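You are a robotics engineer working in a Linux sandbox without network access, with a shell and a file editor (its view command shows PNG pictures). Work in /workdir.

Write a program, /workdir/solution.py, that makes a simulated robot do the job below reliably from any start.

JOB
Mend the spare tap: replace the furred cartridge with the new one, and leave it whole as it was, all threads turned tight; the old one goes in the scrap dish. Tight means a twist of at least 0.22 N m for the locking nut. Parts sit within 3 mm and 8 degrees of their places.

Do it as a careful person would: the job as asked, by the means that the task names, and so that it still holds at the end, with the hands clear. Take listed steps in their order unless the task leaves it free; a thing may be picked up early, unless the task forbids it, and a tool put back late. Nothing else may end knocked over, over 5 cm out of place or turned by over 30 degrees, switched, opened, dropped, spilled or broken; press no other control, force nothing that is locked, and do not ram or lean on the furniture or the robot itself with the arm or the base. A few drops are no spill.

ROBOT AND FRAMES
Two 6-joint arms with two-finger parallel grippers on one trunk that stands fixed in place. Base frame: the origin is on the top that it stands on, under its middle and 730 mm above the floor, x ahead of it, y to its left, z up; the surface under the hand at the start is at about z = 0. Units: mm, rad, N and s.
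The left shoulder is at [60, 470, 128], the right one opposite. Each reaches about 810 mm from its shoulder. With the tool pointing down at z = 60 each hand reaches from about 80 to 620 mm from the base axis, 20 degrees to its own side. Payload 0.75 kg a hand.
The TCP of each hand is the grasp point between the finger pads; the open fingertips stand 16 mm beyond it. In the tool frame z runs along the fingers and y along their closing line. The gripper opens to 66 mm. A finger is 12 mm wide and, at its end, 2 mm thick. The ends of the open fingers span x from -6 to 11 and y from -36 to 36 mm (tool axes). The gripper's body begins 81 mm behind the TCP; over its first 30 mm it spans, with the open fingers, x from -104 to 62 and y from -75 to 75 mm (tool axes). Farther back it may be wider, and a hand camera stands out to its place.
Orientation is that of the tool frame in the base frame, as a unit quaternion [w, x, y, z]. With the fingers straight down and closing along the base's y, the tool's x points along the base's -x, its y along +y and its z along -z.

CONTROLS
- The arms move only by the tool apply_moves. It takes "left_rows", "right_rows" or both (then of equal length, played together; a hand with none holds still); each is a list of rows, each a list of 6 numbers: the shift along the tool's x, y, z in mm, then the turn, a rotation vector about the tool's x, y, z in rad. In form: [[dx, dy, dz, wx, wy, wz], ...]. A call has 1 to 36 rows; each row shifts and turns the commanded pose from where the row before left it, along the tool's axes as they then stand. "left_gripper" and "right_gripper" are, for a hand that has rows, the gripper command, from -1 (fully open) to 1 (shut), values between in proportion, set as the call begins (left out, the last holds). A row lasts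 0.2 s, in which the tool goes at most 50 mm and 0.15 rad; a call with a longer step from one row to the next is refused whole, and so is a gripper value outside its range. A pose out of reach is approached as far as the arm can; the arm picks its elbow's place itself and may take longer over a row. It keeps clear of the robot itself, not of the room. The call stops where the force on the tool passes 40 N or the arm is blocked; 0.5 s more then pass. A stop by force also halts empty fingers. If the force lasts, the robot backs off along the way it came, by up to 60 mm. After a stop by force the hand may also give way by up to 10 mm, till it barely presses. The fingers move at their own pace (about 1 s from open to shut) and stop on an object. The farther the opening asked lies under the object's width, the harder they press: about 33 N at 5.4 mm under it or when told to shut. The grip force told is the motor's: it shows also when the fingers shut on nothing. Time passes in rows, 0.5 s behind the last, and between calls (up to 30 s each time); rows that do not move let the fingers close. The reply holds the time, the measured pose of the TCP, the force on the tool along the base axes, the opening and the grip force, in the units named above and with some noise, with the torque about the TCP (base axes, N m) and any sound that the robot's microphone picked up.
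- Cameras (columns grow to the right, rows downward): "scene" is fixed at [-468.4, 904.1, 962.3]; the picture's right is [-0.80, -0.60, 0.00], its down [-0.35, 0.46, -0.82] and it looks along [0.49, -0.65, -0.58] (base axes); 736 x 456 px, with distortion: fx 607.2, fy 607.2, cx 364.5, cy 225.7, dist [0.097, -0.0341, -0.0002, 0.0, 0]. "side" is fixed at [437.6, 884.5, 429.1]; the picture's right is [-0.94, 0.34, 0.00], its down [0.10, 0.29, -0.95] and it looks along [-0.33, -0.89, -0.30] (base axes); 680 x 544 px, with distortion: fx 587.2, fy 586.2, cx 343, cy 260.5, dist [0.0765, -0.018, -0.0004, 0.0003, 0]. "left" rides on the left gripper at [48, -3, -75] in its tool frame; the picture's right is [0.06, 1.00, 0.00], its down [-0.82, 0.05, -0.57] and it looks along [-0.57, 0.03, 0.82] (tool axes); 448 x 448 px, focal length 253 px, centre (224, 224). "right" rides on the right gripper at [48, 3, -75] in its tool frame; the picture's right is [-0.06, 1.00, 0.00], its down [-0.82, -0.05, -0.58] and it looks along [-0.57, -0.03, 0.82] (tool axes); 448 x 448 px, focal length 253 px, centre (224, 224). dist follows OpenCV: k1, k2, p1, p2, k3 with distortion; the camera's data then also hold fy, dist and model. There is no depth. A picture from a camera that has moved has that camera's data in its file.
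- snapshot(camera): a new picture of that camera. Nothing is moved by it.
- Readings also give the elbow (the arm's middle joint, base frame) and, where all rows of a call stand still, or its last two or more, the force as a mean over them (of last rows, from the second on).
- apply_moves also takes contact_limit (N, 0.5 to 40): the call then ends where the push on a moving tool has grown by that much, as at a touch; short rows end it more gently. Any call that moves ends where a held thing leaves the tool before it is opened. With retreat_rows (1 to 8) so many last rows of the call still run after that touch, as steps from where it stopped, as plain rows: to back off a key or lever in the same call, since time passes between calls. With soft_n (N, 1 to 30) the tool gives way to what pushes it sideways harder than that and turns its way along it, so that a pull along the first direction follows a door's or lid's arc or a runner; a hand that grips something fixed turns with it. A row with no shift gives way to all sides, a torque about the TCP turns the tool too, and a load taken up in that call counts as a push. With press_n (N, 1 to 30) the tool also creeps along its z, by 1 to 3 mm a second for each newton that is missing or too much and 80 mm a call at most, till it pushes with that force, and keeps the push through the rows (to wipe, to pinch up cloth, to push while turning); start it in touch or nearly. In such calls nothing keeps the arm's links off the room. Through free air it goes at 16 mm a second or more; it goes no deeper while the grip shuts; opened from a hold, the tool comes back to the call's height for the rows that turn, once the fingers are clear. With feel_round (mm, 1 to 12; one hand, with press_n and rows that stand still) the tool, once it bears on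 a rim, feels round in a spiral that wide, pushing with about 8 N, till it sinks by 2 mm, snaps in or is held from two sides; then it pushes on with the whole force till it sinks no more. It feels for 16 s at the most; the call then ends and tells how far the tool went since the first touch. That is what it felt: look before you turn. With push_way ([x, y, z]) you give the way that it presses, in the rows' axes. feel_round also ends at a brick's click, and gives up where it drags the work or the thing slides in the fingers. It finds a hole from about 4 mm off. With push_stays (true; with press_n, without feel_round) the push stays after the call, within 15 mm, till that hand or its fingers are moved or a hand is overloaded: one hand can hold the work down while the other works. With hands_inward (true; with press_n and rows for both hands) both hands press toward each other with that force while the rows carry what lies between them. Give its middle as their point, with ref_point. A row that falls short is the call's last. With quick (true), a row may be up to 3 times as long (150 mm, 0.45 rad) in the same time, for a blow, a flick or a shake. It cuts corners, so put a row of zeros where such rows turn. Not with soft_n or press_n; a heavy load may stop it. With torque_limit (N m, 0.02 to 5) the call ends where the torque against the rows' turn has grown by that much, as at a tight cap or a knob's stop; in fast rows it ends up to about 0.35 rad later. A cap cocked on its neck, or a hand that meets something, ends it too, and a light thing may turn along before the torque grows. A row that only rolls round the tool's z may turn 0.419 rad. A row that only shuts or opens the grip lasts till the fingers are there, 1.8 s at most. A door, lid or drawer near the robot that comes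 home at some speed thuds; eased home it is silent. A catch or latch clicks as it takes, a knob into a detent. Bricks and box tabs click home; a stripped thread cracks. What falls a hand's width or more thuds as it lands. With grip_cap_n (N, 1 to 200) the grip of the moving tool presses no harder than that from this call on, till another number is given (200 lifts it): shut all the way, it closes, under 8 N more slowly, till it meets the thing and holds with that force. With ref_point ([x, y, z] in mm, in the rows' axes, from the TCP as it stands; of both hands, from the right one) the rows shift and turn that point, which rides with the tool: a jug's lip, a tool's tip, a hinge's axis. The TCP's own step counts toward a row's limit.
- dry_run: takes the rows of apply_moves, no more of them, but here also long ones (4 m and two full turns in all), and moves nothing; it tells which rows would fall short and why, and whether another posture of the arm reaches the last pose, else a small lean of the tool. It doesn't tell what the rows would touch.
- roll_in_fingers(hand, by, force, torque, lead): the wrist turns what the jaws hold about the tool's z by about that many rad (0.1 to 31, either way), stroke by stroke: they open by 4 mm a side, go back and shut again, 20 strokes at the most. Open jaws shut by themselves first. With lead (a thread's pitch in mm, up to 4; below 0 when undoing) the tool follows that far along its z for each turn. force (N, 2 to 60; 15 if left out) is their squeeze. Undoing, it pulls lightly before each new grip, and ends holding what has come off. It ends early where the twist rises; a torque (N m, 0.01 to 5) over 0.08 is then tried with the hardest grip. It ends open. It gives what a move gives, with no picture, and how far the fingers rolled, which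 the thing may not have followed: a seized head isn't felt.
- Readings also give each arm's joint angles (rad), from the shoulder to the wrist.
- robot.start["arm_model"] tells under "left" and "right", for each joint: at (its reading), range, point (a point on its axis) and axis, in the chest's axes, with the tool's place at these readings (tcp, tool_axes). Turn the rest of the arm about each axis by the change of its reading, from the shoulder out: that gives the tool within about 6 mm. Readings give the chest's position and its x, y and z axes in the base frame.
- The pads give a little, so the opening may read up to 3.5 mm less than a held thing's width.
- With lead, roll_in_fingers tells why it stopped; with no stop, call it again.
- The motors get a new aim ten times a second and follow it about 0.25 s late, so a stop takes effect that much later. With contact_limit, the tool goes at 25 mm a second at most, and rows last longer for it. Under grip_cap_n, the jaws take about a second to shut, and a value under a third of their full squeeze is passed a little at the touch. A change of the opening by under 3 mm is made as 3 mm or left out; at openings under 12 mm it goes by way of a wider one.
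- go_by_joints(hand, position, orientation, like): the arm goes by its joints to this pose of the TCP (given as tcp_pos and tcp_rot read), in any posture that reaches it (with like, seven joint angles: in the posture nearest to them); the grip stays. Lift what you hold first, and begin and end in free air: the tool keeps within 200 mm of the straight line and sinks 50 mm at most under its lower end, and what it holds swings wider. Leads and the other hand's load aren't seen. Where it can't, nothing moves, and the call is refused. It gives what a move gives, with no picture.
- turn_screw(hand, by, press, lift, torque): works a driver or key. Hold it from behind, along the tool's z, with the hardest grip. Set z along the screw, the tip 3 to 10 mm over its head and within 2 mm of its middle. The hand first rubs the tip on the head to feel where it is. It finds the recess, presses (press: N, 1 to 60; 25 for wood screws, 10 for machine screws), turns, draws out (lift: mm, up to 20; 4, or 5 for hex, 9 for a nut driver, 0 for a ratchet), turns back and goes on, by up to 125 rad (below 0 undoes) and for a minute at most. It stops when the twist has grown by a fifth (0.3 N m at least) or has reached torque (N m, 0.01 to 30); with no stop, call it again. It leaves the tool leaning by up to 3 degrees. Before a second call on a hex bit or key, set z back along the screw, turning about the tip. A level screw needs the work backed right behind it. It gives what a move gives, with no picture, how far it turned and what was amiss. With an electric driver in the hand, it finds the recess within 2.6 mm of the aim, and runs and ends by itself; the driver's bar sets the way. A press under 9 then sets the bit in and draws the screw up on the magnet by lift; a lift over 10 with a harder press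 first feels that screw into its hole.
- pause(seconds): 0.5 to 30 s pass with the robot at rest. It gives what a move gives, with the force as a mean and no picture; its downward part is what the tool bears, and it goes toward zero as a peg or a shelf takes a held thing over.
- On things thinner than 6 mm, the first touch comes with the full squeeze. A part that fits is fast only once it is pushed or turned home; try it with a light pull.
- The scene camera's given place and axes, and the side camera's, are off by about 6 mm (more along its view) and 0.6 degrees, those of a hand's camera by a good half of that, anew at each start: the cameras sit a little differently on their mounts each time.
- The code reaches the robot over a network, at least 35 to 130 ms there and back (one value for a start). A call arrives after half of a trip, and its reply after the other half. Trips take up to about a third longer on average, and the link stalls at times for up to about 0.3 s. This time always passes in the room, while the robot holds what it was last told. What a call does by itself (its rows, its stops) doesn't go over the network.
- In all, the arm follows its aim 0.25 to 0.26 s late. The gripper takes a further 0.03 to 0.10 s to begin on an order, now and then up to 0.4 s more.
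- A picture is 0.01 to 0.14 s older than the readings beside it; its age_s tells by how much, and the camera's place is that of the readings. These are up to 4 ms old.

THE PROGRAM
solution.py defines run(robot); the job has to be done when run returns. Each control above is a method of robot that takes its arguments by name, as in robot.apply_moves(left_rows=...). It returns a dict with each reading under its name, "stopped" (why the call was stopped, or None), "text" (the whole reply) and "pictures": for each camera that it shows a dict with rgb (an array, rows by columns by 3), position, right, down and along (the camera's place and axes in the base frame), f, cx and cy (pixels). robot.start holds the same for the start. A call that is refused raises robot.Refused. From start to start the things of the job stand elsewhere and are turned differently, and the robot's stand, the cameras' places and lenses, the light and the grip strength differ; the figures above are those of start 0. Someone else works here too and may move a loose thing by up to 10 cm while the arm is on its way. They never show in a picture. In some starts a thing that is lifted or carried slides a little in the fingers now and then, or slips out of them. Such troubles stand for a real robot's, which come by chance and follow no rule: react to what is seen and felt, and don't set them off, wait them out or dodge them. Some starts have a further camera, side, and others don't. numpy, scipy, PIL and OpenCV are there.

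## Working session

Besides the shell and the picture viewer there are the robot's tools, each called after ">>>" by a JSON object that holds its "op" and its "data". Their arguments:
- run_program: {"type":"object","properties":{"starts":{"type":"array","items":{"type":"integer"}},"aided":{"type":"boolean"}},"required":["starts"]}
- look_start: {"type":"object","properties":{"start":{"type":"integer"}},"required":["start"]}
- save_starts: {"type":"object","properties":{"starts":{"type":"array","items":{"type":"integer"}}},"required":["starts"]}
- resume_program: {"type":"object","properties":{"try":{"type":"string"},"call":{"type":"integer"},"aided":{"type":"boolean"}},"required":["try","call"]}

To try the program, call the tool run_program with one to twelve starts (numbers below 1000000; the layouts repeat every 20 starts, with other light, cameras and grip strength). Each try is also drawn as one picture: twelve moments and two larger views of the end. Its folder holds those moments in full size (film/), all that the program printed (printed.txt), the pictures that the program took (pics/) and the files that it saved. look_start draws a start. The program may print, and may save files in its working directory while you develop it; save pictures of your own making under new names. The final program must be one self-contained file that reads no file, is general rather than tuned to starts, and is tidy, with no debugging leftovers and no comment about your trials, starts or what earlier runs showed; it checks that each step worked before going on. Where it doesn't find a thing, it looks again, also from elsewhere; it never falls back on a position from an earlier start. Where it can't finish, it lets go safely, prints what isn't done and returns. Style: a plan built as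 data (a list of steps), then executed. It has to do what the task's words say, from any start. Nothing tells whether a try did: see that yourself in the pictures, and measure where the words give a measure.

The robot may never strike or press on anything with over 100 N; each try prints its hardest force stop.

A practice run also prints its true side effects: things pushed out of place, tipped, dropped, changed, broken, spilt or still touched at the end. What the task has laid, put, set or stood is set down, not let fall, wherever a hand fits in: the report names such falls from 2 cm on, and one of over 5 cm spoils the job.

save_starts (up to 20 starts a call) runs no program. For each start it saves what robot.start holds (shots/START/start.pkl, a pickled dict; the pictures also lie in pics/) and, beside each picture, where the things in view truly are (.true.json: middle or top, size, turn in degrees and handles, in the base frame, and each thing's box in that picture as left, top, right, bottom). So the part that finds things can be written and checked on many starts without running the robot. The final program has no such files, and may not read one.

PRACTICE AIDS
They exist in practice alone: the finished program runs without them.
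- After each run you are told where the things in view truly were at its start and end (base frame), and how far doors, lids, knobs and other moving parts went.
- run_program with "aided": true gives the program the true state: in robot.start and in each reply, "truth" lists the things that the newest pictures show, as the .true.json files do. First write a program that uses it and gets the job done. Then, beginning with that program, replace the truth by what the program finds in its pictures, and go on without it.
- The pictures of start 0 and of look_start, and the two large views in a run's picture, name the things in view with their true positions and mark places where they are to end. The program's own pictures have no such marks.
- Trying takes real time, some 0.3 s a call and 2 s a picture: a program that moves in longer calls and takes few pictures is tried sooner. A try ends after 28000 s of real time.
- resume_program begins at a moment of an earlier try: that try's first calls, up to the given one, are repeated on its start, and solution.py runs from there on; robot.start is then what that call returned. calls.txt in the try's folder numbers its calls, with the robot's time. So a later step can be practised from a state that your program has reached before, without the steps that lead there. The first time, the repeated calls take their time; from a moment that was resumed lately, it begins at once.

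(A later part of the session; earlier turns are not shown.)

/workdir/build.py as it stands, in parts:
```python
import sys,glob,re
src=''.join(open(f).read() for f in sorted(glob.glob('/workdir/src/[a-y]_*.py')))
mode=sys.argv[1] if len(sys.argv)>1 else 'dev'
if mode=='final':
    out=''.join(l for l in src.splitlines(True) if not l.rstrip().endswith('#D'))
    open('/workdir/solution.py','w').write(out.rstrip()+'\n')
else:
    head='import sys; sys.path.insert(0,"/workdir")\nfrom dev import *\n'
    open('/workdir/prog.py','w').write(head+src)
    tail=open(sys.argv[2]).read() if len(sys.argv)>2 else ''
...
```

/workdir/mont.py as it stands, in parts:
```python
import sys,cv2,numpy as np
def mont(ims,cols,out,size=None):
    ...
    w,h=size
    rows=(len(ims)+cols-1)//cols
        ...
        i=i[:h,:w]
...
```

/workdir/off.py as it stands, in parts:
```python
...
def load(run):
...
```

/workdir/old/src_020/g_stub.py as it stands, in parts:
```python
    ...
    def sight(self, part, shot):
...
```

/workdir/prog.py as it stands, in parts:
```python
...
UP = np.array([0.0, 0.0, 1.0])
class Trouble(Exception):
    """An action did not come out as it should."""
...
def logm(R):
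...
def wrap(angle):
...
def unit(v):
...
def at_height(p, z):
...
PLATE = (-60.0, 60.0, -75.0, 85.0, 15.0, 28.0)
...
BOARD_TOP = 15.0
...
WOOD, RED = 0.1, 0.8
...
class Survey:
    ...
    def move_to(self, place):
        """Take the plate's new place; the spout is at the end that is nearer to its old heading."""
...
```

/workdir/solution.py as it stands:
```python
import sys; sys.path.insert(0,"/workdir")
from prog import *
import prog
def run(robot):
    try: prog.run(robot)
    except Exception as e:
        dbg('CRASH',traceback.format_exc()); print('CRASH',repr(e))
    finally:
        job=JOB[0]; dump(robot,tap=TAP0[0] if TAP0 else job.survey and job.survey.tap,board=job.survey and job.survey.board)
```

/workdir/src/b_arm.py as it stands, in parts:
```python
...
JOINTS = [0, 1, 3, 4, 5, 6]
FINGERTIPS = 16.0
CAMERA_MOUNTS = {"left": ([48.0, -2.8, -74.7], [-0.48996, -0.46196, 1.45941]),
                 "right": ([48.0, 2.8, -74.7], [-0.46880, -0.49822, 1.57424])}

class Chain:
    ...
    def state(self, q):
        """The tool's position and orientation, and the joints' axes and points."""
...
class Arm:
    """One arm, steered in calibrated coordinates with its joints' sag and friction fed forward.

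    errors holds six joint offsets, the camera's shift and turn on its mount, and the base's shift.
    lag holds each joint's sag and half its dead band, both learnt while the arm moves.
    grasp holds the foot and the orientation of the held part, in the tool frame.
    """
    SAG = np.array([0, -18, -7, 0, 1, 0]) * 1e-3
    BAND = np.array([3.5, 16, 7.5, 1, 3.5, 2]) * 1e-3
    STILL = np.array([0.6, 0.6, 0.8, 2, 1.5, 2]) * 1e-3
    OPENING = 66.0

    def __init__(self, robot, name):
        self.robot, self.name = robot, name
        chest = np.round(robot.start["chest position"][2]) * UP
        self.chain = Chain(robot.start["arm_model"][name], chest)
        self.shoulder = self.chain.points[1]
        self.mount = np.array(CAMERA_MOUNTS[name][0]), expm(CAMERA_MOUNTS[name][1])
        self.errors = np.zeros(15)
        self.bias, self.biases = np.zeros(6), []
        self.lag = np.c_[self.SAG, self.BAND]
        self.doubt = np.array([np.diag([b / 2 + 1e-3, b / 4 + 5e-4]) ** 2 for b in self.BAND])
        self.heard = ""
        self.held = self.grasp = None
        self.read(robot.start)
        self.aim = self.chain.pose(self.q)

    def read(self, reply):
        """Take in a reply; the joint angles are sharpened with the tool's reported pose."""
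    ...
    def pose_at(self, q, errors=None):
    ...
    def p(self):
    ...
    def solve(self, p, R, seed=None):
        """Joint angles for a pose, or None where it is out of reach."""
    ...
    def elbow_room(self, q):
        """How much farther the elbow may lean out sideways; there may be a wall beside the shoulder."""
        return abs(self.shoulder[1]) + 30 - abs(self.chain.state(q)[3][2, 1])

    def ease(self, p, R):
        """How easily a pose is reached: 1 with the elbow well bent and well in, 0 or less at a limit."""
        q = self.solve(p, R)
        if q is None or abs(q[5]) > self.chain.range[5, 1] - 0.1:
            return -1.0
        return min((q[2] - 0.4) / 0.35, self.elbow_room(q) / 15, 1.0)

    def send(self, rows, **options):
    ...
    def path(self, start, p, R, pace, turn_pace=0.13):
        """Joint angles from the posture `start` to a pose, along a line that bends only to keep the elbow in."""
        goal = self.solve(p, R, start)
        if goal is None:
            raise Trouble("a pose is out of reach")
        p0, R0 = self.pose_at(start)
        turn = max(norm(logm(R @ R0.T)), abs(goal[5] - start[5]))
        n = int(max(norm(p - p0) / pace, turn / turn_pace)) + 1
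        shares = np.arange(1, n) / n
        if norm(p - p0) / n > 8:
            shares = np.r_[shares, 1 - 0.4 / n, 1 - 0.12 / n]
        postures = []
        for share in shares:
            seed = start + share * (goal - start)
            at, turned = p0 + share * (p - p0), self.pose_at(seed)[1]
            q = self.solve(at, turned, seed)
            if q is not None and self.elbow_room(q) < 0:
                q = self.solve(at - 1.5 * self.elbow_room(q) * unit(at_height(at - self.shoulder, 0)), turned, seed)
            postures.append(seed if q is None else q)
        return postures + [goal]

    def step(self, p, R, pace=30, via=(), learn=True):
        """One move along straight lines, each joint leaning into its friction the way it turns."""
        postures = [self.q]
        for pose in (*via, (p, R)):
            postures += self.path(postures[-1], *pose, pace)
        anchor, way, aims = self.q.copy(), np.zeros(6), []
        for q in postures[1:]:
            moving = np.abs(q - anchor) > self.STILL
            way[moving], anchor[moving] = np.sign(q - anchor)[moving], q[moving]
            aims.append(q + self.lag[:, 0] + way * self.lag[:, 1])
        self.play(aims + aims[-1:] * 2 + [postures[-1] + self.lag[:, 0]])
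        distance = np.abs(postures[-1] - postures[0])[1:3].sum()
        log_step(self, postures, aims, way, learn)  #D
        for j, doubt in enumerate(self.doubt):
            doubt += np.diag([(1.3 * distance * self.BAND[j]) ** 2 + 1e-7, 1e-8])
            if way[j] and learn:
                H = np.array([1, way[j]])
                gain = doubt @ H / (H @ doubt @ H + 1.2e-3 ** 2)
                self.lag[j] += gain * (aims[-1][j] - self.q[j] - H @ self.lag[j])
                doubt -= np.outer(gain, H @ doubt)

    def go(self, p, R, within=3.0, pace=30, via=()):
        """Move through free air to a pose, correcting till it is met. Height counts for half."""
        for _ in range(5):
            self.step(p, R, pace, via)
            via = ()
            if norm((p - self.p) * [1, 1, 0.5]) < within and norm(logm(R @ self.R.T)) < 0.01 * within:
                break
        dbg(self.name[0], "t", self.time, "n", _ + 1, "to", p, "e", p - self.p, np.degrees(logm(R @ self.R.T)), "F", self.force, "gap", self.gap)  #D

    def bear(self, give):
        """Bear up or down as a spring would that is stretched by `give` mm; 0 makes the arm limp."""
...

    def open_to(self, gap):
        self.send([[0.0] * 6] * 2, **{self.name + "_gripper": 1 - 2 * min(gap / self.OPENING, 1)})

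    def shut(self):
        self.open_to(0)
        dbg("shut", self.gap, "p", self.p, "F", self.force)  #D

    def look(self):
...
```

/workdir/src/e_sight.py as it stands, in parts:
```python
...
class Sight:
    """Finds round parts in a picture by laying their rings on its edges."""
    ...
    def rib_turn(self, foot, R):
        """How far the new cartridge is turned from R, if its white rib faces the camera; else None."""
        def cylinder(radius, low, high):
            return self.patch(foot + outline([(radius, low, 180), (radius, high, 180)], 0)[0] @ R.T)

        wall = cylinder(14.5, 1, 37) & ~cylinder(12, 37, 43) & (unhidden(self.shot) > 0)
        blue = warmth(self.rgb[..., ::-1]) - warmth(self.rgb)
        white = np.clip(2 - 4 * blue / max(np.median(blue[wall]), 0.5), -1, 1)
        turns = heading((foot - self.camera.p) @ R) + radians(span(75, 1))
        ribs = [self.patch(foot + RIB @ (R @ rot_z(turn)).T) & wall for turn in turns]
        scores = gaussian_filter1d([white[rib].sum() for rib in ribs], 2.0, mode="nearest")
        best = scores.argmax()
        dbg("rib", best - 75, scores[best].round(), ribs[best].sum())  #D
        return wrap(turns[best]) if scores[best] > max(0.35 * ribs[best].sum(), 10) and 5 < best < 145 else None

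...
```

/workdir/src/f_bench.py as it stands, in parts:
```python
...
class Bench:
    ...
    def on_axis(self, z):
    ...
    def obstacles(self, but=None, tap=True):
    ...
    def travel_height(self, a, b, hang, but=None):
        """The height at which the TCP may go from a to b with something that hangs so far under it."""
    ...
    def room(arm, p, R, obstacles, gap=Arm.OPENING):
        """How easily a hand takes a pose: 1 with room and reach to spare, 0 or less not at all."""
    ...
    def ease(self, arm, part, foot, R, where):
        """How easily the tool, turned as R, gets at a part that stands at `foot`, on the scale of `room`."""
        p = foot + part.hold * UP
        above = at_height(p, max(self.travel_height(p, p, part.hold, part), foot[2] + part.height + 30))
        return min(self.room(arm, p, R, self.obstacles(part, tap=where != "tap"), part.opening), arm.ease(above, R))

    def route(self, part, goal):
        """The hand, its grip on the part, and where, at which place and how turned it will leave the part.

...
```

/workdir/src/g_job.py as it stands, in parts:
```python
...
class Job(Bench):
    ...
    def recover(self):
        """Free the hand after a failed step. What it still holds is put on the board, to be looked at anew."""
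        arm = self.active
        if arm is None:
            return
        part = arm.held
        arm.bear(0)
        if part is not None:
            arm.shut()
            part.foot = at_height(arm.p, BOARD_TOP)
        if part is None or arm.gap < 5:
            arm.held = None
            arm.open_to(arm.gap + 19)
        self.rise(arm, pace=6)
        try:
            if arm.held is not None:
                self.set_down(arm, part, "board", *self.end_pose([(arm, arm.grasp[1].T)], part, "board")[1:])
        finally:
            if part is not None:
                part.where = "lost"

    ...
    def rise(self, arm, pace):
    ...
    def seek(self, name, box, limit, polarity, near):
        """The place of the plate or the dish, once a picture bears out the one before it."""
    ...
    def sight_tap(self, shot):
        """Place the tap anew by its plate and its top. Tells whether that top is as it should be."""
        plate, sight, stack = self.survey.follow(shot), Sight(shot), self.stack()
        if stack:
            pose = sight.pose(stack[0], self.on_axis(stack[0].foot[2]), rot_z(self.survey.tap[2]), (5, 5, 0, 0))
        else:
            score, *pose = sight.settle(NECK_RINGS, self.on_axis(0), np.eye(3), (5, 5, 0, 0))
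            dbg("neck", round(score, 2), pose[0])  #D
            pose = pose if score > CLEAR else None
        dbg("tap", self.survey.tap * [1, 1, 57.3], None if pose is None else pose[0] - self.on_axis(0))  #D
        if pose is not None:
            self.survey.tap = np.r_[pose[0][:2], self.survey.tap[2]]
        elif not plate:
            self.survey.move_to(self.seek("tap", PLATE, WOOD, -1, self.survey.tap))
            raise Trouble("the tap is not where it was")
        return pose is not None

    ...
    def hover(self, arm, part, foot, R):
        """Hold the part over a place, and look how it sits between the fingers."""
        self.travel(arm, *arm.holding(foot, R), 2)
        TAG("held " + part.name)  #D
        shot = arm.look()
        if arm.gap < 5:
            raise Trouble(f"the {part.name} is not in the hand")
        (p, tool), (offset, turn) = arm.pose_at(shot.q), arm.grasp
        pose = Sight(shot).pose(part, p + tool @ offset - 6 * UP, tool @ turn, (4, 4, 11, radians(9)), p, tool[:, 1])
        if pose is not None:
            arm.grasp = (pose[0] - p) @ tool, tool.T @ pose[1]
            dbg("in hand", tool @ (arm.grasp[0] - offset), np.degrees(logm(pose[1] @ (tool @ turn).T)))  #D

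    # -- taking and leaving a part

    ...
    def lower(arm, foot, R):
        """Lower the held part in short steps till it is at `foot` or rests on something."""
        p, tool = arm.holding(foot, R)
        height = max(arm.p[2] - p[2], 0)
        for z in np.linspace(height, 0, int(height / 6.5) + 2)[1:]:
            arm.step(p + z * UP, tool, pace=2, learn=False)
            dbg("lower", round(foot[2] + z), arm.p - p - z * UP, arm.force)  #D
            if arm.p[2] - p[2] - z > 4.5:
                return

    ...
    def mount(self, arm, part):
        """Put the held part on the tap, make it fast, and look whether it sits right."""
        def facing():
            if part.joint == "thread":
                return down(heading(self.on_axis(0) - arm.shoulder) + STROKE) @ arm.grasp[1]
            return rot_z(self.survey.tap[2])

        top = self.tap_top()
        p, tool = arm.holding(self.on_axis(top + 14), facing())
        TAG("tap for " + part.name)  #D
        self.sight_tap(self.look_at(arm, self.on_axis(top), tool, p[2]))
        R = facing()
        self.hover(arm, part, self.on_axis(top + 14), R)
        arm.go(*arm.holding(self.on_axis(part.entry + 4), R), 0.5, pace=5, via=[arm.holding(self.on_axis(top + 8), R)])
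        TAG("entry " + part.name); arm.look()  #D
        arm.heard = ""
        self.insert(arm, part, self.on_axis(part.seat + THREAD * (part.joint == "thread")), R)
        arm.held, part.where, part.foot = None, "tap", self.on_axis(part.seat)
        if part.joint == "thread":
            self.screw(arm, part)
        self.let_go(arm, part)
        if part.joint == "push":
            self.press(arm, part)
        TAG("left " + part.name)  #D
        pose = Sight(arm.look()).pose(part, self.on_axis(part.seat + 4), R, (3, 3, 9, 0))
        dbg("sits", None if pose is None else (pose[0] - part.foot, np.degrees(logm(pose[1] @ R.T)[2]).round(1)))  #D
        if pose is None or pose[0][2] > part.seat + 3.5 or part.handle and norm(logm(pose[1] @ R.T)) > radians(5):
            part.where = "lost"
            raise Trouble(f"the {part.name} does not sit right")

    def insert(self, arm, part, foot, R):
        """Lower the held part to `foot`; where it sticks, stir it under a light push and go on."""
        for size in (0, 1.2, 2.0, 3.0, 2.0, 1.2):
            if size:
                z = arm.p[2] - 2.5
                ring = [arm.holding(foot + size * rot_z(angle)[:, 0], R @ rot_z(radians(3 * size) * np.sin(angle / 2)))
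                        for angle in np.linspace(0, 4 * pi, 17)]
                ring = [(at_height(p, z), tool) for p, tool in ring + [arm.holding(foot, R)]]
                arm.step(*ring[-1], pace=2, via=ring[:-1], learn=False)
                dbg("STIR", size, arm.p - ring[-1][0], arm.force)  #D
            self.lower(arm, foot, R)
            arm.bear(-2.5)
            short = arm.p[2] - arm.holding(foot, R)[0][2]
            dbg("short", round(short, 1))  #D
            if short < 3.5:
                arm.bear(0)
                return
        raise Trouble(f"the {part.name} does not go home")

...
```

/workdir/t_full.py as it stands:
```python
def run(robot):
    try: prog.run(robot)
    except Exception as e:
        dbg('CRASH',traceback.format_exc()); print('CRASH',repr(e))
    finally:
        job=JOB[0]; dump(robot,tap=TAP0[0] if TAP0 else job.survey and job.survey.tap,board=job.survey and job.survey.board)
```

```bash
cd /workdir && python3 - <<'E'
import re
def sub(f,a,b,n=1):
    s=open(f).read(); assert s.count(a)==n,(f,a,s.count(a)); open(f,'w').write(s.replace(a,b))
f='src/b_arm.py'
sub(f,'FINGERTIPS = 16.0\n','FINGERTIPS = 16.0\nELBOW_LIMIT = -500.0  # least y of an elbow: a wall stands beside the right shoulder\n')
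sub(f,'BAND = np.array([3.5, 16, 7.5, 1, 3.5, 2]) * 1e-3','BAND = np.array([2.6, 17, 7.5, 2.4, 3.5, 2.3]) * 1e-3')
sub(f,'''        """How much farther the elbow may lean out sideways; there may be a wall beside the shoulder."""
        return abs(self.shoulder[1]) + 30 - abs(self.chain.state(q)[3][2, 1])

    def ease(self, p, R):
        """How easily a pose is reached: 1 with the elbow well bent and well in, 0 or less at a limit."""
        q = self.solve(p, R)
        if q is None or abs(q[5]) > self.chain.range[5, 1] - 0.1:
            return -1.0
        return min((q[2] - 0.4) / 0.35, self.elbow_room(q) / 15, 1.0)
''','''        return self.chain.state(q)[3][2, 1] - ELBOW_LIMIT

    def solve_near(self, p, R, seed=None):
        """As `solve`, with the pose moved away from the shoulder as far as keeps the elbow off the wall."""
        q = self.solve(p, R, seed)
        if q is None or self.elbow_room(q) >= 0:
            return q
        return self.solve(p - 2 * self.elbow_room(q) * unit(at_height(p - self.shoulder, 0)), R, seed)

    def ease(self, p, R, exact=True):
        """How easily a pose is reached: 1 with the elbow half bent and well in, 0 or less at a limit."""
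        q = self.solve(p, R)
        if q is None or abs(q[5]) > self.chain.range[5, 1] - 0.1:
            return -1.0
        return min((q[2] - 0.4) / 0.35, (2.8 - q[2]) / 0.2, (self.elbow_room(q) + 35 * (not exact)) / 15, 1.0)
''')
sub(f,'''        goal = self.solve(p, R, start)
''','''        goal = self.solve_near(p, R, start)
''')
sub(f,'''            at, turned = p0 + share * (p - p0), self.pose_at(seed)[1]
            q = self.solve(at, turned, seed)
            if q is not None and self.elbow_room(q) < 0:
                q = self.solve(at - 1.5 * self.elbow_room(q) * unit(at_height(at - self.shoulder, 0)), turned, seed)
''','''            q = self.solve_near(p0 + share * (p - p0), self.pose_at(seed)[1], seed)
''')
sub(f,'''        p0, R0 = self.pose_at(start)
''','''        (p0, R0), (p, R) = self.pose_at(start), self.pose_at(goal)
''')
sub(f,'''                doubt -= np.outer(gain, H @ doubt)
''','''                doubt -= np.outer(gain, H @ doubt)
                excess = self.lag[j, 1] - np.clip(self.lag[j, 1], 0.7 * self.BAND[j], 1.4 * self.BAND[j])
                self.lag[j] += excess * np.array([way[j], -1])
''')
sub(f,'''        distance = np.abs(postures[-1] - postures[0])[1:3].sum()
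''','''        distance = np.abs(postures[-1] - postures[0])[1:3].sum()
''')
sub(f,'''                doubt -= np.outer(gain, H @ doubt)
                excess''','''                doubt -= np.outer(gain, H @ doubt)
                excess''')
sub(f,'''        """One move along straight lines, each joint leaning into its friction the way it turns."""''',
'''        """One move along straight lines, each joint leaning into its friction. Gives the pose that was aimed at."""''')
sub(f,'''                self.lag[j] += excess * np.array([way[j], -1])
''','''                self.lag[j] += excess * np.array([way[j], -1])
        return self.pose_at(postures[-1])
''')
sub(f,'''            self.step(p, R, pace, via)
            via = ()
''','''            (p, R), via = self.step(p, R, pace, via), ()
''')
sub(f,'''    def open_to(self, gap):
        self.send([[0.0] * 6] * 2, **{self.name + "_gripper": 1 - 2 * min(gap / self.OPENING, 1)})

    def shut(self):
        self.open_to(0)
''','''    def open_to(self, gap):
        self.ajar = gap or self.ajar
        self.send([[0.0] * 6] * 2, **{self.name + "_gripper": 1 - 2 * min(gap / self.OPENING, 1)})

    def shut(self):
        self.open_to(0)
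''')
sub(f,'''        self.held = self.grasp = None
''','''        self.held = self.grasp = None
        self.ajar = self.OPENING
''')
sub(f,'''    grasp holds the foot and the orientation of the held part, in the tool frame.
''','''    grasp holds the foot and the orientation of the held part, in the tool frame.
    ajar is the opening from which the fingers were last shut.
''')
f='src/f_bench.py'
sub(f,'''        above = at_height(p, max(self.travel_height(p, p, part.hold, part), foot[2] + part.height + 30))
        return min(self.room(arm, p, R, self.obstacles(part, tap=where != "tap"), part.opening), arm.ease(above, R))
''','''        return min(self.room(arm, p, R, self.obstacles(part, tap=where != "tap"), part.opening),
                   arm.ease(foot + (part.height + 30) * UP, R),
                   arm.ease(at_height(p, self.travel_height(p, p, part.hold, part)), R, exact=False))
''')
f='src/e_sight.py'
sub(f,'return wrap(turns[best]) if scores[best] > max(0.35 * ribs[best].sum(), 10) and 5 < best < 145 else None',
      'return wrap(turns[best]) if scores[best] > max(0.6 * ribs[best].sum(), 30) and abs(best - 75) < 53 else None')
f='src/g_job.py'
sub(f,'''        part = arm.held
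        arm.bear(0)
        if part is not None:
            arm.shut()
            part.foot = at_height(arm.p, BOARD_TOP)
        if part is None or arm.gap < 5:
            arm.held = None
            arm.open_to(arm.gap + 19)
        self.rise(arm, pace=6)
        try:
            if arm.held is not None:
''','''        part = arm.held
        if part is not None:
            arm.shut()
            part.foot = at_height(arm.p, BOARD_TOP)
        if part is None or arm.gap < 5:
            arm.held = None
            arm.open_to(arm.ajar)
        try:
            self.rise(arm, pace=6)
            if arm.held is None:
                arm.open_to(Arm.OPENING)
            else:
''')
sub(f,'''            self.survey.move_to(self.seek("tap", PLATE, WOOD, -1, self.survey.tap))
            raise Trouble("the tap is not where it was")
''','''            was = self.survey.tap
            self.survey.move_to(self.seek("tap", PLATE, WOOD, -1, was))
            if norm((self.survey.tap - was)[:2]) > 8:
                raise Trouble("the tap is not where it was")
            self.survey.tap = was
''')
sub(f,'''        """Hold the part over a place, and look how it sits between the fingers."""''',
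'''        """Hold the part over a place and look how it sits between the fingers. Tells whether its rib shows."""''')
sub(f,'''        pose = Sight(shot).pose(part, p + tool @ offset - 6 * UP, tool @ turn, (4, 4, 11, radians(9)), p, tool[:, 1])
''','''        sight = Sight(shot)
        pose = sight.pose(part, p + tool @ offset - 6 * UP, tool @ turn, (4, 4, 11, radians(9)), p, tool[:, 1])
''')
sub(f,'''np.degrees(logm(pose[1] @ (tool @ turn).T)))  #D
''','''np.degrees(logm(pose[1] @ (tool @ turn).T)))  #D
        return part.ribbed and pose is not None and sight.rib_turn(*pose) is not None
''')
sub(f,'''        self.hover(arm, part, self.on_axis(top + 14), R)
''','''        if self.hover(arm, part, self.on_axis(top + 14), R) != part.ribbed:
            raise Trouble(f"the rib of the {part.name} is not to be seen")
''')
sub(f,'if arm.p[2] - p[2] - z > 4.5:','if arm.p[2] - p[2] - z > 6.5:')
sub(f,'z = arm.p[2] - 2.5','z = arm.p[2] - 4')
sub(f,'''            self.lower(arm, foot, R)
            arm.bear(-2.5)
''','''            self.lower(arm, foot - 2 * UP, R)
''')
sub(f,'if short < 3.5:','if short < 4.5:')
E
python3 build.py dev t_full.py && python3 -c "import prog"
```

```text
(no output)
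```

```bash
cd /workdir && python3 - <<'E'
def sub(f,a,b,n=1):
    s=open(f).read(); assert s.count(a)==n,(f,a,s.count(a)); open(f,'w').write(s.replace(a,b))
f='src/g_job.py'
sub(f,'''        part = arm.held
        if part is not None:
            arm.shut()
''','''        part = arm.held
        arm.bear(0)
        if part is not None:
            arm.shut()
''')
sub(f,'''        if self.hover(arm, part, self.on_axis(top + 14), R) != part.ribbed:
''','''        rib_shows = self.hover(arm, part, self.on_axis(top + 14), R)
        if part.ribbed and not rib_shows:
''')
E
python3 build.py dev t_full.py && python3 -c "import prog"
```

```text
(no output)
```

>>> {"op": "run_program", "data": {"starts": [52,53,54,55,56,57,58,59,60,61,62,63], "aided": true}}

```text
start 52: the program ran to its end; ended at 611 s after 308 calls; force stops 0; side effects: none; picture: runs/023_start52/film.png
truly, at the start (base frame, mm): new cartridge middle [147.0, -86.0, 46.0], turned -174.0 degrees; dome cover middle [195.0, 45.0, 140.0], turned -90.0 degrees; tap lever middle [195.0, 79.0, 173.0], turned -90.0 degrees; scrap dish top [195.0, -175.0, 19.0], turned -90.0 degrees; tap body middle [195.0, 71.0, 73.0], turned -90.0 degrees; scrap dish middle [195.0, -175.0, 26.0], turned -90.0 degrees; tap board middle [245.0, 55.0, 8.0], turned -90.0 degrees; spare tap leaflet middle [495.0, 334.0, 133.0], turned -93.0 degrees
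truly, at the end (base frame, mm): new cartridge middle [193.0, 46.0, 142.0], turned -90.0 degrees; dome cover middle [195.0, 45.0, 140.0], turned -90.0 degrees; tap lever middle [195.0, 79.0, 173.0], turned -90.0 degrees; furred cartridge middle [195.0, -174.0, 50.0], turned -90.0 degrees; scrap dish top [195.0, -175.0, 19.0], turned -90.0 degrees; spare tap leaflet middle [495.0, 334.0, 133.0], turned -93.0 degrees; scrap dish middle [195.0, -175.0, 26.0], turned -90.0 degrees; tap body middle [195.0, 71.0, 73.0], turned -90.0 degrees
The tap is mended.

start 53: the program ran to its end; ended at 60 s after 42 calls; force stops 0; side effects: none; picture: runs/023_start53/film.png
truly, at the start (base frame, mm): new cartridge middle [180.0, -90.0, 46.0], turned -110.0 degrees; dome cover middle [145.0, 45.0, 140.0], turned -90.0 degrees; tap lever middle [145.0, 79.0, 173.0], turned -90.0 degrees; scrap dish top [145.0, -175.0, 19.0], turned -90.0 degrees; tap body middle [145.0, 71.0, 73.0], turned -90.0 degrees; spare tap leaflet middle [461.0, 219.0, 133.0], turned -95.0 degrees; tap board middle [195.0, 55.0, 8.0], turned -90.0 degrees; scrap dish middle [145.0, -175.0, 26.0], turned -90.0 degrees
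truly, at the end (base frame, mm): new cartridge middle [180.0, -90.0, 46.0], turned -110.0 degrees; dome cover middle [145.0, 45.0, 140.0], turned -90.0 degrees; tap lever middle [145.0, 79.0, 173.0], turned -90.0 degrees; scrap dish top [145.0, -175.0, 19.0], turned -90.0 degrees; spare tap leaflet middle [461.0, 219.0, 133.0], turned -95.0 degrees; scrap dish middle [145.0, -175.0, 26.0], turned -90.0 degrees; tap body middle [145.0, 71.0, 73.0], turned -90.0 degrees
Trying to find the tap and calibrate the arms: the tap is out of reach.
Trying to find the tap and calibrate the arms: the tap is out of reach.
Trying to find the tap and calibrate the arms: the tap is out of reach.
Trying to find the tap and calibrate the arms: the tap is out of reach.
Trying to find the tap and calibrate the arms: the tap is out of reach.
Not done: find the tap and calibrate the arms; find the scrap dish; find the new cartridge; take the lever off; take the dome off; unscrew the locking nut; put the old cartridge in the scrap dish; fit the new cartridge; screw the locking nut on tight; press the dome on; press the lever on.

start 54: the program ran to its end; ended at 638 s after 341 calls; force stops 0; side effects: none; picture: runs/023_start54/film.png
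truly, at the start (base frame, mm): new cartridge middle [148.0, -91.0, 46.0], turned -5.0 degrees; dome cover middle [145.0, 45.0, 140.0], turned -90.0 degrees; tap lever middle [145.0, 79.0, 173.0], turned -90.0 degrees; scrap dish top [145.0, -175.0, 19.0], turned -90.0 degrees; tap body middle [145.0, 71.0, 73.0], turned -90.0 degrees; tap board middle [195.0, 55.0, 8.0], turned -90.0 degrees; scrap dish middle [145.0, -175.0, 26.0], turned -90.0 degrees; spare tap leaflet middle [449.0, 353.0, 133.0], turned -93.0 degrees
truly, at the end (base frame, mm): new cartridge middle [144.0, 45.0, 142.0], turned -91.0 degrees; dome cover middle [145.0, 45.0, 140.0], turned -90.0 degrees; tap lever middle [145.0, 79.0, 173.0], turned -89.0 degrees; furred cartridge middle [145.0, -178.0, 50.0], turned -96.0 degrees; scrap dish top [145.0, -175.0, 19.0], turned -90.0 degrees; spare tap leaflet middle [449.0, 353.0, 133.0], turned -93.0 degrees; scrap dish middle [145.0, -175.0, 26.0], turned -90.0 degrees
Trying to screw the locking nut on tight: the nut is not where it was.
The tap is mended.

start 55: the program ran to its end; ended at 229 s after 112 calls; force stops 0; side effects: none; picture: runs/023_start55/film.png
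truly, at the start (base frame, mm): new cartridge middle [315.0, -87.0, 46.0], turned -66.0 degrees; dome cover middle [245.0, 45.0, 140.0], turned -90.0 degrees; tap lever middle [245.0, 79.0, 173.0], turned -90.0 degrees; scrap dish top [245.0, -175.0, 19.0], turned -90.0 degrees; tap body middle [245.0, 71.0, 73.0], turned -90.0 degrees; scrap dish middle [245.0, -175.0, 26.0], turned -90.0 degrees; tap board middle [295.0, 55.0, 8.0], turned -90.0 degrees; spare tap leaflet middle [572.0, 299.0, 133.0], turned -91.0 degrees
truly, at the end (base frame, mm): new cartridge middle [315.0, -87.0, 46.0], turned -66.0 degrees; dome cover middle [245.0, 45.0, 140.0], turned -90.0 degrees; tap lever middle [245.0, 79.0, 173.0], turned -90.0 degrees; scrap dish top [245.0, -175.0, 19.0], turned -90.0 degrees; spare tap leaflet middle [572.0, 299.0, 133.0], turned -91.0 degrees; scrap dish middle [245.0, -175.0, 26.0], turned -90.0 degrees; tap body middle [245.0, 71.0, 73.0], turned -90.0 degrees; tap board middle [295.0, 55.0, 8.0], turned -90.0 degrees
Trying to find the tap and calibrate the arms: the tap is not clear in the pictures.
Trying to find the tap and calibrate the arms: the tap is not clear in the pictures.
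Trying to find the tap and calibrate the arms: the tap is not clear in the pictures.
Trying to find the tap and calibrate the arms: the tap is not clear in the pictures.
Trying to find the tap and calibrate the arms: the tap is not clear in the pictures.
Not done: find the tap and calibrate the arms; find the scrap dish; find the new cartridge; take the lever off; take the dome off; unscrew the locking nut; put the old cartridge in the scrap dish; fit the new cartridge; screw the locking nut on tight; press the dome on; press the lever on.

start 56: the program ran to its end; ended at 570 s after 297 calls; force stops 0; side effects: none; picture: runs/023_start56/film.png
truly, at the start (base frame, mm): new cartridge middle [166.0, -85.0, 46.0], turned 41.0 degrees; dome cover middle [145.0, 45.0, 140.0], turned -90.0 degrees; tap lever middle [145.0, 79.0, 173.0], turned -90.0 degrees; scrap dish top [145.0, -175.0, 19.0], turned -90.0 degrees; tap body middle [145.0, 71.0, 73.0], turned -90.0 degrees; scrap dish middle [145.0, -175.0, 26.0], turned -90.0 degrees; tap board middle [195.0, 55.0, 8.0], turned -90.0 degrees; spare tap leaflet middle [441.0, 295.0, 133.0], turned -92.0 degrees
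truly, at the end (base frame, mm): new cartridge middle [144.0, 45.0, 142.0], turned -87.0 degrees; dome cover middle [145.0, 45.0, 140.0], turned -90.0 degrees; tap lever middle [145.0, 79.0, 173.0], turned -90.0 degrees; furred cartridge middle [146.0, -176.0, 50.0], turned -98.0 degrees; scrap dish top [145.0, -175.0, 19.0], turned -90.0 degrees; spare tap leaflet middle [441.0, 295.0, 133.0], turned -92.0 degrees; scrap dish middle [145.0, -175.0, 26.0], turned -90.0 degrees; tap body middle [145.0, 71.0, 73.0], turned -90.0 degrees
The tap is mended.

start 57: the program ran to its end; ended at 635 s after 272 calls; force stops 0; side effects: none; picture: runs/023_start57/film.png
truly, at the start (base frame, mm): new cartridge middle [124.0, -80.0, 46.0], turned -90.0 degrees; dome cover middle [145.0, 45.0, 140.0], turned -90.0 degrees; tap lever middle [145.0, 79.0, 173.0], turned -90.0 degrees; scrap dish top [145.0, -175.0, 19.0], turned -90.0 degrees; tap body middle [145.0, 71.0, 73.0], turned -90.0 degrees; spare tap leaflet middle [437.0, 230.0, 133.0], turned -89.0 degrees; tap board middle [195.0, 55.0, 8.0], turned -90.0 degrees; scrap dish middle [145.0, -175.0, 26.0], turned -90.0 degrees
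truly, at the end (base frame, mm): new cartridge middle [152.0, -113.0, 38.0], turned -141.0 degrees; locking nut middle [182.0, 265.0, 29.0], turned 25.0 degrees; dome cover middle [105.0, 225.0, 36.0], turned -90.0 degrees; tap lever middle [255.0, 198.0, 27.0], turned -90.0 degrees; furred cartridge middle [146.0, -178.0, 50.0], turned -90.0 degrees; scrap dish top [145.0, -176.0, 19.0], turned -90.0 degrees; spare tap leaflet middle [437.0, 230.0, 133.0], turned -89.0 degrees; scrap dish middle [145.0, -176.0, 26.0], turned -90.0 degrees; tap body middle [145.0, 71.0, 73.0], turned -90.0 degrees
Trying to fit the new cartridge: stopped in row 5 (right hand): the held thing left the tool; the commanded pose is now the measured one.
Trying to fit the new cartridge: the new cartridge is not to be seen.
Trying to fit the new cartridge: the new cartridge is not to be seen.
Trying to fit the new cartridge: the new cartridge is not to be seen.
Trying to fit the new cartridge: the new cartridge is not to be seen.
Not done: fit the new cartridge; screw the locking nut on tight; press the dome on; press the lever on.

start 58: the program ran to its end; ended at 642 s after 332 calls; force stops 0; side effects: none; picture: runs/023_start58/film.png
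truly, at the start (base frame, mm): new cartridge middle [199.0, -88.0, 46.0], turned 44.0 degrees; dome cover middle [145.0, 45.0, 140.0], turned -90.0 degrees; tap lever middle [145.0, 79.0, 173.0], turned -90.0 degrees; scrap dish top [145.0, -175.0, 19.0], turned -90.0 degrees; tap body middle [145.0, 71.0, 73.0], turned -90.0 degrees; tap board middle [195.0, 55.0, 8.0], turned -90.0 degrees; scrap dish middle [145.0, -175.0, 26.0], turned -90.0 degrees; spare tap leaflet middle [451.0, 304.0, 133.0], turned -89.0 degrees
truly, at the end (base frame, mm): new cartridge middle [144.0, 45.0, 142.0], turned -92.0 degrees; dome cover middle [145.0, 45.0, 140.0], turned -90.0 degrees; tap lever middle [145.0, 79.0, 173.0], turned -91.0 degrees; furred cartridge middle [148.0, -172.0, 50.0], turned -100.0 degrees; scrap dish top [145.0, -175.0, 19.0], turned -90.0 degrees; spare tap leaflet middle [451.0, 304.0, 133.0], turned -89.0 degrees; scrap dish middle [145.0, -175.0, 26.0], turned -90.0 degrees; tap body middle [145.0, 71.0, 73.0], turned -90.0 degrees
Trying to find the tap and calibrate the arms: the tap is out of reach.
Trying to find the tap and calibrate the arms: the tap is out of reach.
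Trying to find the tap and calibrate the arms: the tap is out of reach.
The tap is mended.

start 59: the program ran to its end; ended at 646 s after 302 calls; force stops 0; side effects: none; picture: runs/023_start59/film.png
truly, at the start (base frame, mm): new cartridge middle [158.0, -158.0, 46.0], turned 0.0 degrees; dome cover middle [195.0, -55.0, 140.0], turned -90.0 degrees; tap lever middle [195.0, -21.0, 173.0], turned -90.0 degrees; scrap dish top [195.0, -275.0, 19.0], turned -90.0 degrees; scrap dish middle [195.0, -275.0, 26.0], turned -90.0 degrees; spare tap leaflet middle [510.0, 174.0, 133.0], turned -94.0 degrees
truly, at the end (base frame, mm): new cartridge middle [194.0, -55.0, 142.0], turned -90.0 degrees; dome cover middle [195.0, -55.0, 140.0], turned -89.0 degrees; tap lever middle [195.0, -22.0, 173.0], turned -91.0 degrees; furred cartridge middle [200.0, -277.0, 50.0], turned 180.0 degrees; scrap dish top [195.0, -275.0, 19.0], turned -90.0 degrees; scrap dish middle [195.0, -275.0, 26.0], turned -90.0 degrees; spare tap leaflet middle [510.0, 174.0, 133.0], turned -94.0 degrees; tap body middle [195.0, -29.0, 73.0], turned -90.0 degrees
The tap is mended.

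start 60: the program ran to its end; ended at 596 s after 301 calls; force stops 0; side effects: none; picture: runs/023_start60/film.png
truly, at the start (base frame, mm): new cartridge middle [201.0, -84.0, 46.0], turned -9.0 degrees; dome cover middle [145.0, 45.0, 140.0], turned -90.0 degrees; tap lever middle [145.0, 79.0, 173.0], turned -90.0 degrees; scrap dish top [110.0, -175.0, 19.0], turned -8.0 degrees; tap body middle [145.0, 71.0, 73.0], turned -90.0 degrees; tap board middle [195.0, 55.0, 8.0], turned -90.0 degrees; spare tap leaflet middle [462.0, 232.0, 133.0], turned -92.0 degrees; scrap dish middle [110.0, -175.0, 26.0], turned -8.0 degrees
truly, at the end (base frame, mm): new cartridge middle [143.0, 45.0, 142.0], turned -91.0 degrees; dome cover middle [145.0, 45.0, 140.0], turned -90.0 degrees; tap lever middle [145.0, 78.0, 173.0], turned -90.0 degrees; furred cartridge middle [112.0, -175.0, 50.0], turned -90.0 degrees; scrap dish top [110.0, -175.0, 19.0], turned -8.0 degrees; spare tap leaflet middle [462.0, 232.0, 133.0], turned -92.0 degrees; scrap dish middle [110.0, -175.0, 26.0], turned -8.0 degrees
The tap is mended.

start 61: the program ran to its end; ended at 623 s after 301 calls; force stops 0; side effects: none; picture: runs/023_start61/film.png
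truly, at the start (base frame, mm): new cartridge middle [318.0, -114.0, 46.0], turned 57.0 degrees; dome cover middle [245.0, 45.0, 140.0], turned -90.0 degrees; tap lever middle [245.0, 79.0, 173.0], turned -90.0 degrees; scrap dish top [189.0, -161.0, 19.0], turned -99.0 degrees; tap body middle [245.0, 71.0, 73.0], turned -90.0 degrees; scrap dish middle [189.0, -161.0, 26.0], turned -99.0 degrees; tap board middle [295.0, 55.0, 8.0], turned -90.0 degrees; spare tap leaflet middle [551.0, 275.0, 133.0], turned -85.0 degrees
truly, at the end (base frame, mm): new cartridge middle [244.0, 44.0, 142.0], turned -90.0 degrees; dome cover middle [245.0, 45.0, 140.0], turned -89.0 degrees; tap lever middle [245.0, 78.0, 173.0], turned -90.0 degrees; furred cartridge middle [191.0, -164.0, 50.0], turned -91.0 degrees; scrap dish top [189.0, -161.0, 19.0], turned -99.0 degrees; spare tap leaflet middle [551.0, 275.0, 133.0], turned -85.0 degrees; scrap dish middle [189.0, -161.0, 26.0], turned -99.0 degrees; tap body middle [245.0, 71.0, 73.0], turned -90.0 degrees
The tap is mended.

start 62: the program ran to its end; ended at 590 s after 304 calls; force stops 0; side effects: none; picture: runs/023_start62/film.png
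truly, at the start (base frame, mm): new cartridge middle [121.0, -97.0, 46.0], turned 93.0 degrees; dome cover middle [145.0, 45.0, 140.0], turned -90.0 degrees; tap lever middle [145.0, 79.0, 173.0], turned -90.0 degrees; scrap dish top [145.0, -175.0, 19.0], turned -90.0 degrees; tap body middle [145.0, 71.0, 73.0], turned -90.0 degrees; tap board middle [195.0, 55.0, 8.0], turned -90.0 degrees; scrap dish middle [145.0, -175.0, 26.0], turned -90.0 degrees; spare tap leaflet middle [439.0, 322.0, 133.0], turned -89.0 degrees
truly, at the end (base frame, mm): new cartridge middle [143.0, 45.0, 142.0], turned -89.0 degrees; dome cover middle [145.0, 45.0, 140.0], turned -90.0 degrees; tap lever middle [145.0, 79.0, 173.0], turned -90.0 degrees; furred cartridge middle [146.0, -178.0, 50.0], turned -90.0 degrees; scrap dish top [145.0, -175.0, 19.0], turned -90.0 degrees; spare tap leaflet middle [439.0, 322.0, 133.0], turned -89.0 degrees; scrap dish middle [145.0, -175.0, 26.0], turned -90.0 degrees
The tap is mended.

start 63: the program ran to its end; ended at 574 s after 296 calls; force stops 0; side effects: none; picture: runs/023_start63/film.png
truly, at the start (base frame, mm): new cartridge middle [311.0, -83.0, 46.0], turned 63.0 degrees; dome cover middle [245.0, 45.0, 140.0], turned -90.0 degrees; tap lever middle [245.0, 79.0, 173.0], turned -90.0 degrees; scrap dish top [202.0, -163.0, 19.0], turned 88.0 degrees; tap body middle [245.0, 71.0, 73.0], turned -90.0 degrees; scrap dish middle [202.0, -163.0, 26.0], turned 88.0 degrees; tap board middle [295.0, 55.0, 8.0], turned -90.0 degrees; spare tap leaflet middle [533.0, 327.0, 133.0], turned -90.0 degrees
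truly, at the end (base frame, mm): new cartridge middle [244.0, 45.0, 142.0], turned -90.0 degrees; dome cover middle [245.0, 45.0, 140.0], turned -90.0 degrees; tap lever middle [245.0, 78.0, 173.0], turned -89.0 degrees; furred cartridge middle [203.0, -167.0, 50.0], turned -90.0 degrees; scrap dish top [202.0, -163.0, 19.0], turned 88.0 degrees; spare tap leaflet middle [533.0, 327.0, 133.0], turned -90.0 degrees; scrap dish middle [202.0, -163.0, 26.0], turned 88.0 degrees; tap body middle [245.0, 71.0, 73.0], turned -90.0 degrees
The tap is mended.
```

```bash
cd /workdir && for s in 53 58 55; do echo "## $s"; head -22 runs/023_start$s/dbg.txt | cut -c1-230; done; python3 show2.py '023_start5[358]' 'overview' 4 '(0,448,0,448)' 0.75 0; python3 - <<'E'
import pickle,cv2
from mont import mont
ims=[]
for s,idx in ((53,(0,1)),(58,(0,1)),(55,(0,1,2,3,4,5,6,7))):
    D=pickle.load(open(f'/workdir/runs/023_start{s}/log.pkl','rb'))['log']
    for i in idx:
        im=cv2.resize(D[i]['rgb'][:,:,::-1].copy(),None,fx=.75,fy=.75); cv2.putText(im,f"{s} {i} {D[i]['tag']}",(3,14),0,.5,(0,255,255),1); ims.append(im)
mont(ims,4,'/workdir/v/a.png')
E
```

```text
## 53
===== find the tap and calibrate the arms 0
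l t 2.0 n 1 to [240. 140. 310.] e [ 1.4 -3.3 -7. ] [ 1.1  0.6 -0.2] F [  6.9 -10.    9.5] gap 66.0
r t 4.2 n 1 to [ 240. -140.  310.] e [-0.1  3.  -5.2] [-0.3  0.5  0.1] F [ -4.5  -7.2 -10.3] gap 66.0
rectangle (np.float32(0.7835735), array([ 164. , -336.3,    1.5]))
l t 7.8 n 1 to [310. 390. 300.] e [-1.2 -2.3 -2.6] [0.7 0.  0.1] F [2.9 0.8 2.4] gap 66.0
survey 51 51 med 0.03 None dq [ 0. -0. -0.  0. -0. -0.] [-0.  0.  0.] [-0. -0. -0.] [ 0.  0. -0.] tap [ 163.6 -341.5   86. ] [-10000.      0.      0.]
TROUBLE the tap is out of reach [('measure', 1014), ('survey_pose', 1134)] 5
bear 0 at [ 239.6 -143.4  316.4] F [-0.9  0.2 -3. ] gap 66.0
===== find the tap and calibrate the arms 8
r t 12.3 n 1 to [ 240. -140.  310.] e [ 0.1 -1.9  1.9] [ 0.   0.  -0.3] F [-1.7 -0.8 -5.7] gap 66.0
l t 15.6 n 1 to [240. 140. 310.] e [3.5 1.5 0. ] [-0.6  0.6  0.2] F [ 3.  -4.7  3.7] gap 66.0
rectangle (np.float32(0.7975512), array([ 164. , -336.3,    1.5]))
l t 19.2 n 1 to [310. 390. 300.] e [ 0.1 -0.8  0.3] [ 0.9 -0.1 -0.1] F [ 0.8  0.1 -1.1] gap 66.0
survey 51 51 med 0.03 None dq [ 0. -0. -0.  0. -0. -0.] [-0.  0.  0.] [-0. -0. -0.] [ 0.  0. -0.] tap [ 163.6 -341.5   86. ] [-10000.      0.      0.]
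TROUBLE the tap is out of reach [('measure', 1014), ('survey_pose', 1134)] 13
bear 0 at [ 240.4 -138.3  308.9] F [2.4 2.9 1.4] gap 66.0
===== find the tap and calibrate the arms 16
r t 23.6 n 1 to [ 240. -140.  310.] e [ 1.3  1.1 -4.9] [-0.8  0.6  0.2] F [1.1 2.3 2.1] gap 66.0
l t 26.7 n 1 to [240. 140. 310.] e [4.7 1.9 1.7] [-0.7  0.6  0.1] F [-5.   5.1 -6.9] gap 66.0
rectangle (np.float32(0.8027399), array([ 164. , -336.3,    1.5]))
l t 30.3 n 1 to [310. 390. 300.] e [-1.2 -2.8 -0.1] [ 0.7 -0.1 -0.3] F [-3.6  2.3 -5.1] gap 66.0
survey 51 51 med 0.02 None dq [ 0. -0. -0.  0. -0. -0.] [-0.  0.  0.] [-0. -0. -0.] [ 0.  0. -0.] tap [ 163.6 -342.    85.9] [-10000.      0.      0.]
## 58
===== find the tap and calibrate the arms 0
l t 2.0 n 1 to [240. 140. 310.] e [ 0.6 -1.2 -6.9] [0.9 0.7 0. ] F [ 5.4 -8.3  5.2] gap 66.0
r t 4.0 n 1 to [ 240. -140.  310.] e [ 0.3  2.  -5.8] [-1.1  0.8  0.2] F [ 7.9 11.8  8.7] gap 66.0
rectangle (np.float32(0.76655245), array([ 157. , -300.2,   -1.5]))
l t 7.5 n 1 to [310. 390. 300.] e [ 2.5 -2.4  0.1] [ 1.  -0.1 -0.2] F [-5.4  2.1 -7. ] gap 66.0
survey 51 51 med 0.03 None dq [ 0. -0. -0.  0. -0. -0.] [-0.  0.  0.] [-0.  0. -0.] [-0.  0. -0.] tap [ 157.1 -302.7  -88.4] [-10000.      0.      0.]
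TROUBLE the tap is out of reach [('measure', 1014), ('survey_pose', 1134)] 5
bear 0 at [ 239.5 -141.4  315.4] F [1.8 3.4 0.6] gap 66.0
===== find the tap and calibrate the arms 8
r t 11.7 n 1 to [ 240. -140.  310.] e [ 0.9  1.1 -2.7] [-0.  -0.1 -0. ] F [-2.5 -5.4 -6.7] gap 66.0
l t 14.7 n 1 to [240. 140. 310.] e [1.5 3.5 1.3] [-0.4  0.6 -0.1] F [  6.5 -10.4   9.6] gap 66.0
rectangle (np.float32(0.76858693), array([ 151. , -300.2,   -1.5]))
l t 18.2 n 1 to [310. 390. 300.] e [ 1.5 -2.6 -1.3] [ 0.8 -0.   0.3] F [ 1.1 -0.9 -0.3] gap 66.0
survey 51 51 med 0.03 None dq [ 0. -0. -0.  0. -0. -0.] [-0.  0.  0.] [-0.  0. -0.] [-0.  0. -0.] tap [ 151.1 -302.9  -88.3] [-10000.      0.      0.]
TROUBLE the tap is out of reach [('measure', 1014), ('survey_pose', 1134)] 13
bear 0 at [ 239.1 -140.9  313.6] F [0.3 2.1 1.7] gap 66.0
===== find the tap and calibrate the arms 16
r t 22.3 n 1 to [ 240. -140.  310.] e [ 0.7 -1.3 -1.6] [-0.3  0.2 -0.1] F [4.9 4.5 5.9] gap 66.0
l t 25.3 n 1 to [240. 140. 310.] e [2.2 2.6 1.3] [-0.8  0.6 -0.2] F [-3.9  6.4 -7. ] gap 66.0
rectangle (np.float32(0.7672395), array([ 154. , -300.2,   -1.5]))
l t 28.8 n 1 to [310. 390. 300.] e [ 1.3 -2.2  1.6] [ 0.8 -0.2 -0.1] F [ 0.4  1.5 -0.6] gap 66.0
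survey 51 51 med 0.03 None dq [ 0. -0. -0.  0. -0. -0.] [-0.  0.  0.] [-0.  0. -0.] [-0.  0. -0.] tap [ 154.1 -302.7  -88.3] [-10000.      0.      0.]
## 55
===== find the tap and calibrate the arms 0
l t 2.0 n 1 to [240. 140. 310.] e [ 0. -2. -6.] [ 1.1  0.8 -0.1] F [ 5.5 -7.3  6.1] gap 66.0
r t 4.2 n 1 to [ 240. -140.  310.] e [ 1.   2.5 -6.4] [-0.8  0.6  0.1] F [-1.6 -0.5 -2.7] gap 66.0
rectangle (np.float32(0.7768506), array([475. , 129. ,  -1.6]))
r t 7.9 n 1 to [ 310. -390.  300.] e [ 2.2  2.  -0.6] [-0.9  0.2 -0.1] F [-2.2 -2.1 -3.9] gap 66.0
survey 37 37 med 0.04 None dq [0. 0. 0. 0. 0. 0.] [0. 0. 0.] [ 0.  0. -0.] [-0.  0. -0.] tap [482.7 129.  -90.6] [-10000.      0.      0.]
l t 11.4 n 1 to [389.3 204.3 270. ] e [ 1.   0.4 -2.8] [ 0.4 -0.2  0.2] F [-6.6  5.2 -5.7] gap 66.0
survey 38 38 med 0.04 None dq [-0.   0.1  0.1 -1.5  1.4  0.2] [-0.   0.1  0. ] [-0. -0. -0.] [ 0. -0. -0.] tap [485.2 130.2 -91.7] [-10000.      0.      0.]
l t 15.9 n 1 to [461.8 148.9 230. ] e [-0.4  0.3  2. ] [ 0.  -0.4  0.1] F [10.8 -7.   6.8] gap 66.0
survey 30 30 med 0.05 None dq [-0.   0.   0.  -2.6  1.1  1.2] [ 0.1  2.  -0.5] [-0.2 -0.  -0.1] [ 0.  -0.   0.1] tap [496.8 117.1 -90.5] [-10000.      0.      0.]
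l t 19.9 n 1 to [461.8 145.4 230. ] e [0.2 0.7 1.9] [-0.  -0.1 -0.1] F [12.6 -9.8  6.6] gap 66.0
survey 38 38 med 0.10 None dq [ 0.   0.1  0.1 -2.3  1.4  1.4] [-2.6  2.1 -0.5] [-0.2 -0.2 -0.1] [ 0.  -0.1  0.1] tap [496.3 109.7 -90.6] [-10000.      0.      0.]
l t 23.4 n 1 to [484.5 158.3 240. ] e [-0.4 -0.   7.5] [-0.3 -0.6 -0.1] F [17.  -9.3  8.1] gap 66.0
survey 39 39 med 0.09 None dq [-0.  -0.1  0.1 -2.2  2.   2.2] [-2.7  1.3 -0.6] [-0.1 -0.1 -0.1] [ 0.  -0.   0.3] tap [494.3 109.3 -89.7] [-10000.      0.      0.]
l t 29.9 n 1 to [459.7 138.1 230. ] e [ 0.3  0.3 -4.5] [ 0.3  0.4 -0.2] F [ 9.7 -8.5  5.8] gap 66.0
survey 37 37 med 0.09 None dq [ 0.  -0.1  0.  -2.3  1.7  2.5] [-2.9  0.7 -0.8] [-0.1 -0.1 -0.1] [ 0.  -0.   0.2] tap [497.3 108.8 -89.4] [-10000.      0.      0.]
l t 33.9 n 1 to [451. 147. 230.] e [-0.3 -0.9  2. ] [-0.2 -0.2  0.1] F [ 12.6 -10.4   6.3] gap 66.0
survey 39 39 med 0.67 None dq [-0.  -0.1 -0.2 -2.1  2.1  2.6] [-2.7  0.8 -0.8] [-0.1 -0.1 -0.1] [ 0.  -0.   0.2] tap [495.5 108.  -89.4] [-10000.      0.      0.]
l t 37.6 n 1 to [447.1 111.  240. ] e [ 0.8 -0.3  1. ] [-0.3  0.1  0.1] F [ 7.8 -8.2  1.6] gap 66.0
survey 37 37 med 0.17 None dq [ 0.  -0.6 -0.9 -2.1  2.7  2.9] [-3.   0.5  5.9] [-0.1  0.  -0.1] [-0.   0.   1.1] tap [495.3 104.9 -89.3] [-10000.      0.      0.]
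TROUBLE the tap is not clear in the pictures [('measure', 1018)] 19
bear 0 at [444.  112.5 249.9] F [ 8.4 -6.9  1.5] gap 66.0Traceback (most recent call last):
  File "/workdir/show2.py", line 12, in <module>
    mont(ims[:int(sys.argv[6]) if len(sys.argv)>6 else 99],cols,'v/a.png')
    ~~~~^^^^^^^^^^^^^^^^^^^^^^^^^^^^^^^^^^^^^^^^^^^^^^^^^^^^^^^^^^^^^^^^^^
  File "/workdir/mont.py", line 3, in mont
    if size is None: size=(max(i.shape[1] for i in ims),max(i.shape[0] for i in ims))
                           ~~~^^^^^^^^^^^^^^^^^^^^^^^^^
ValueError: max() iterable argument is empty
```

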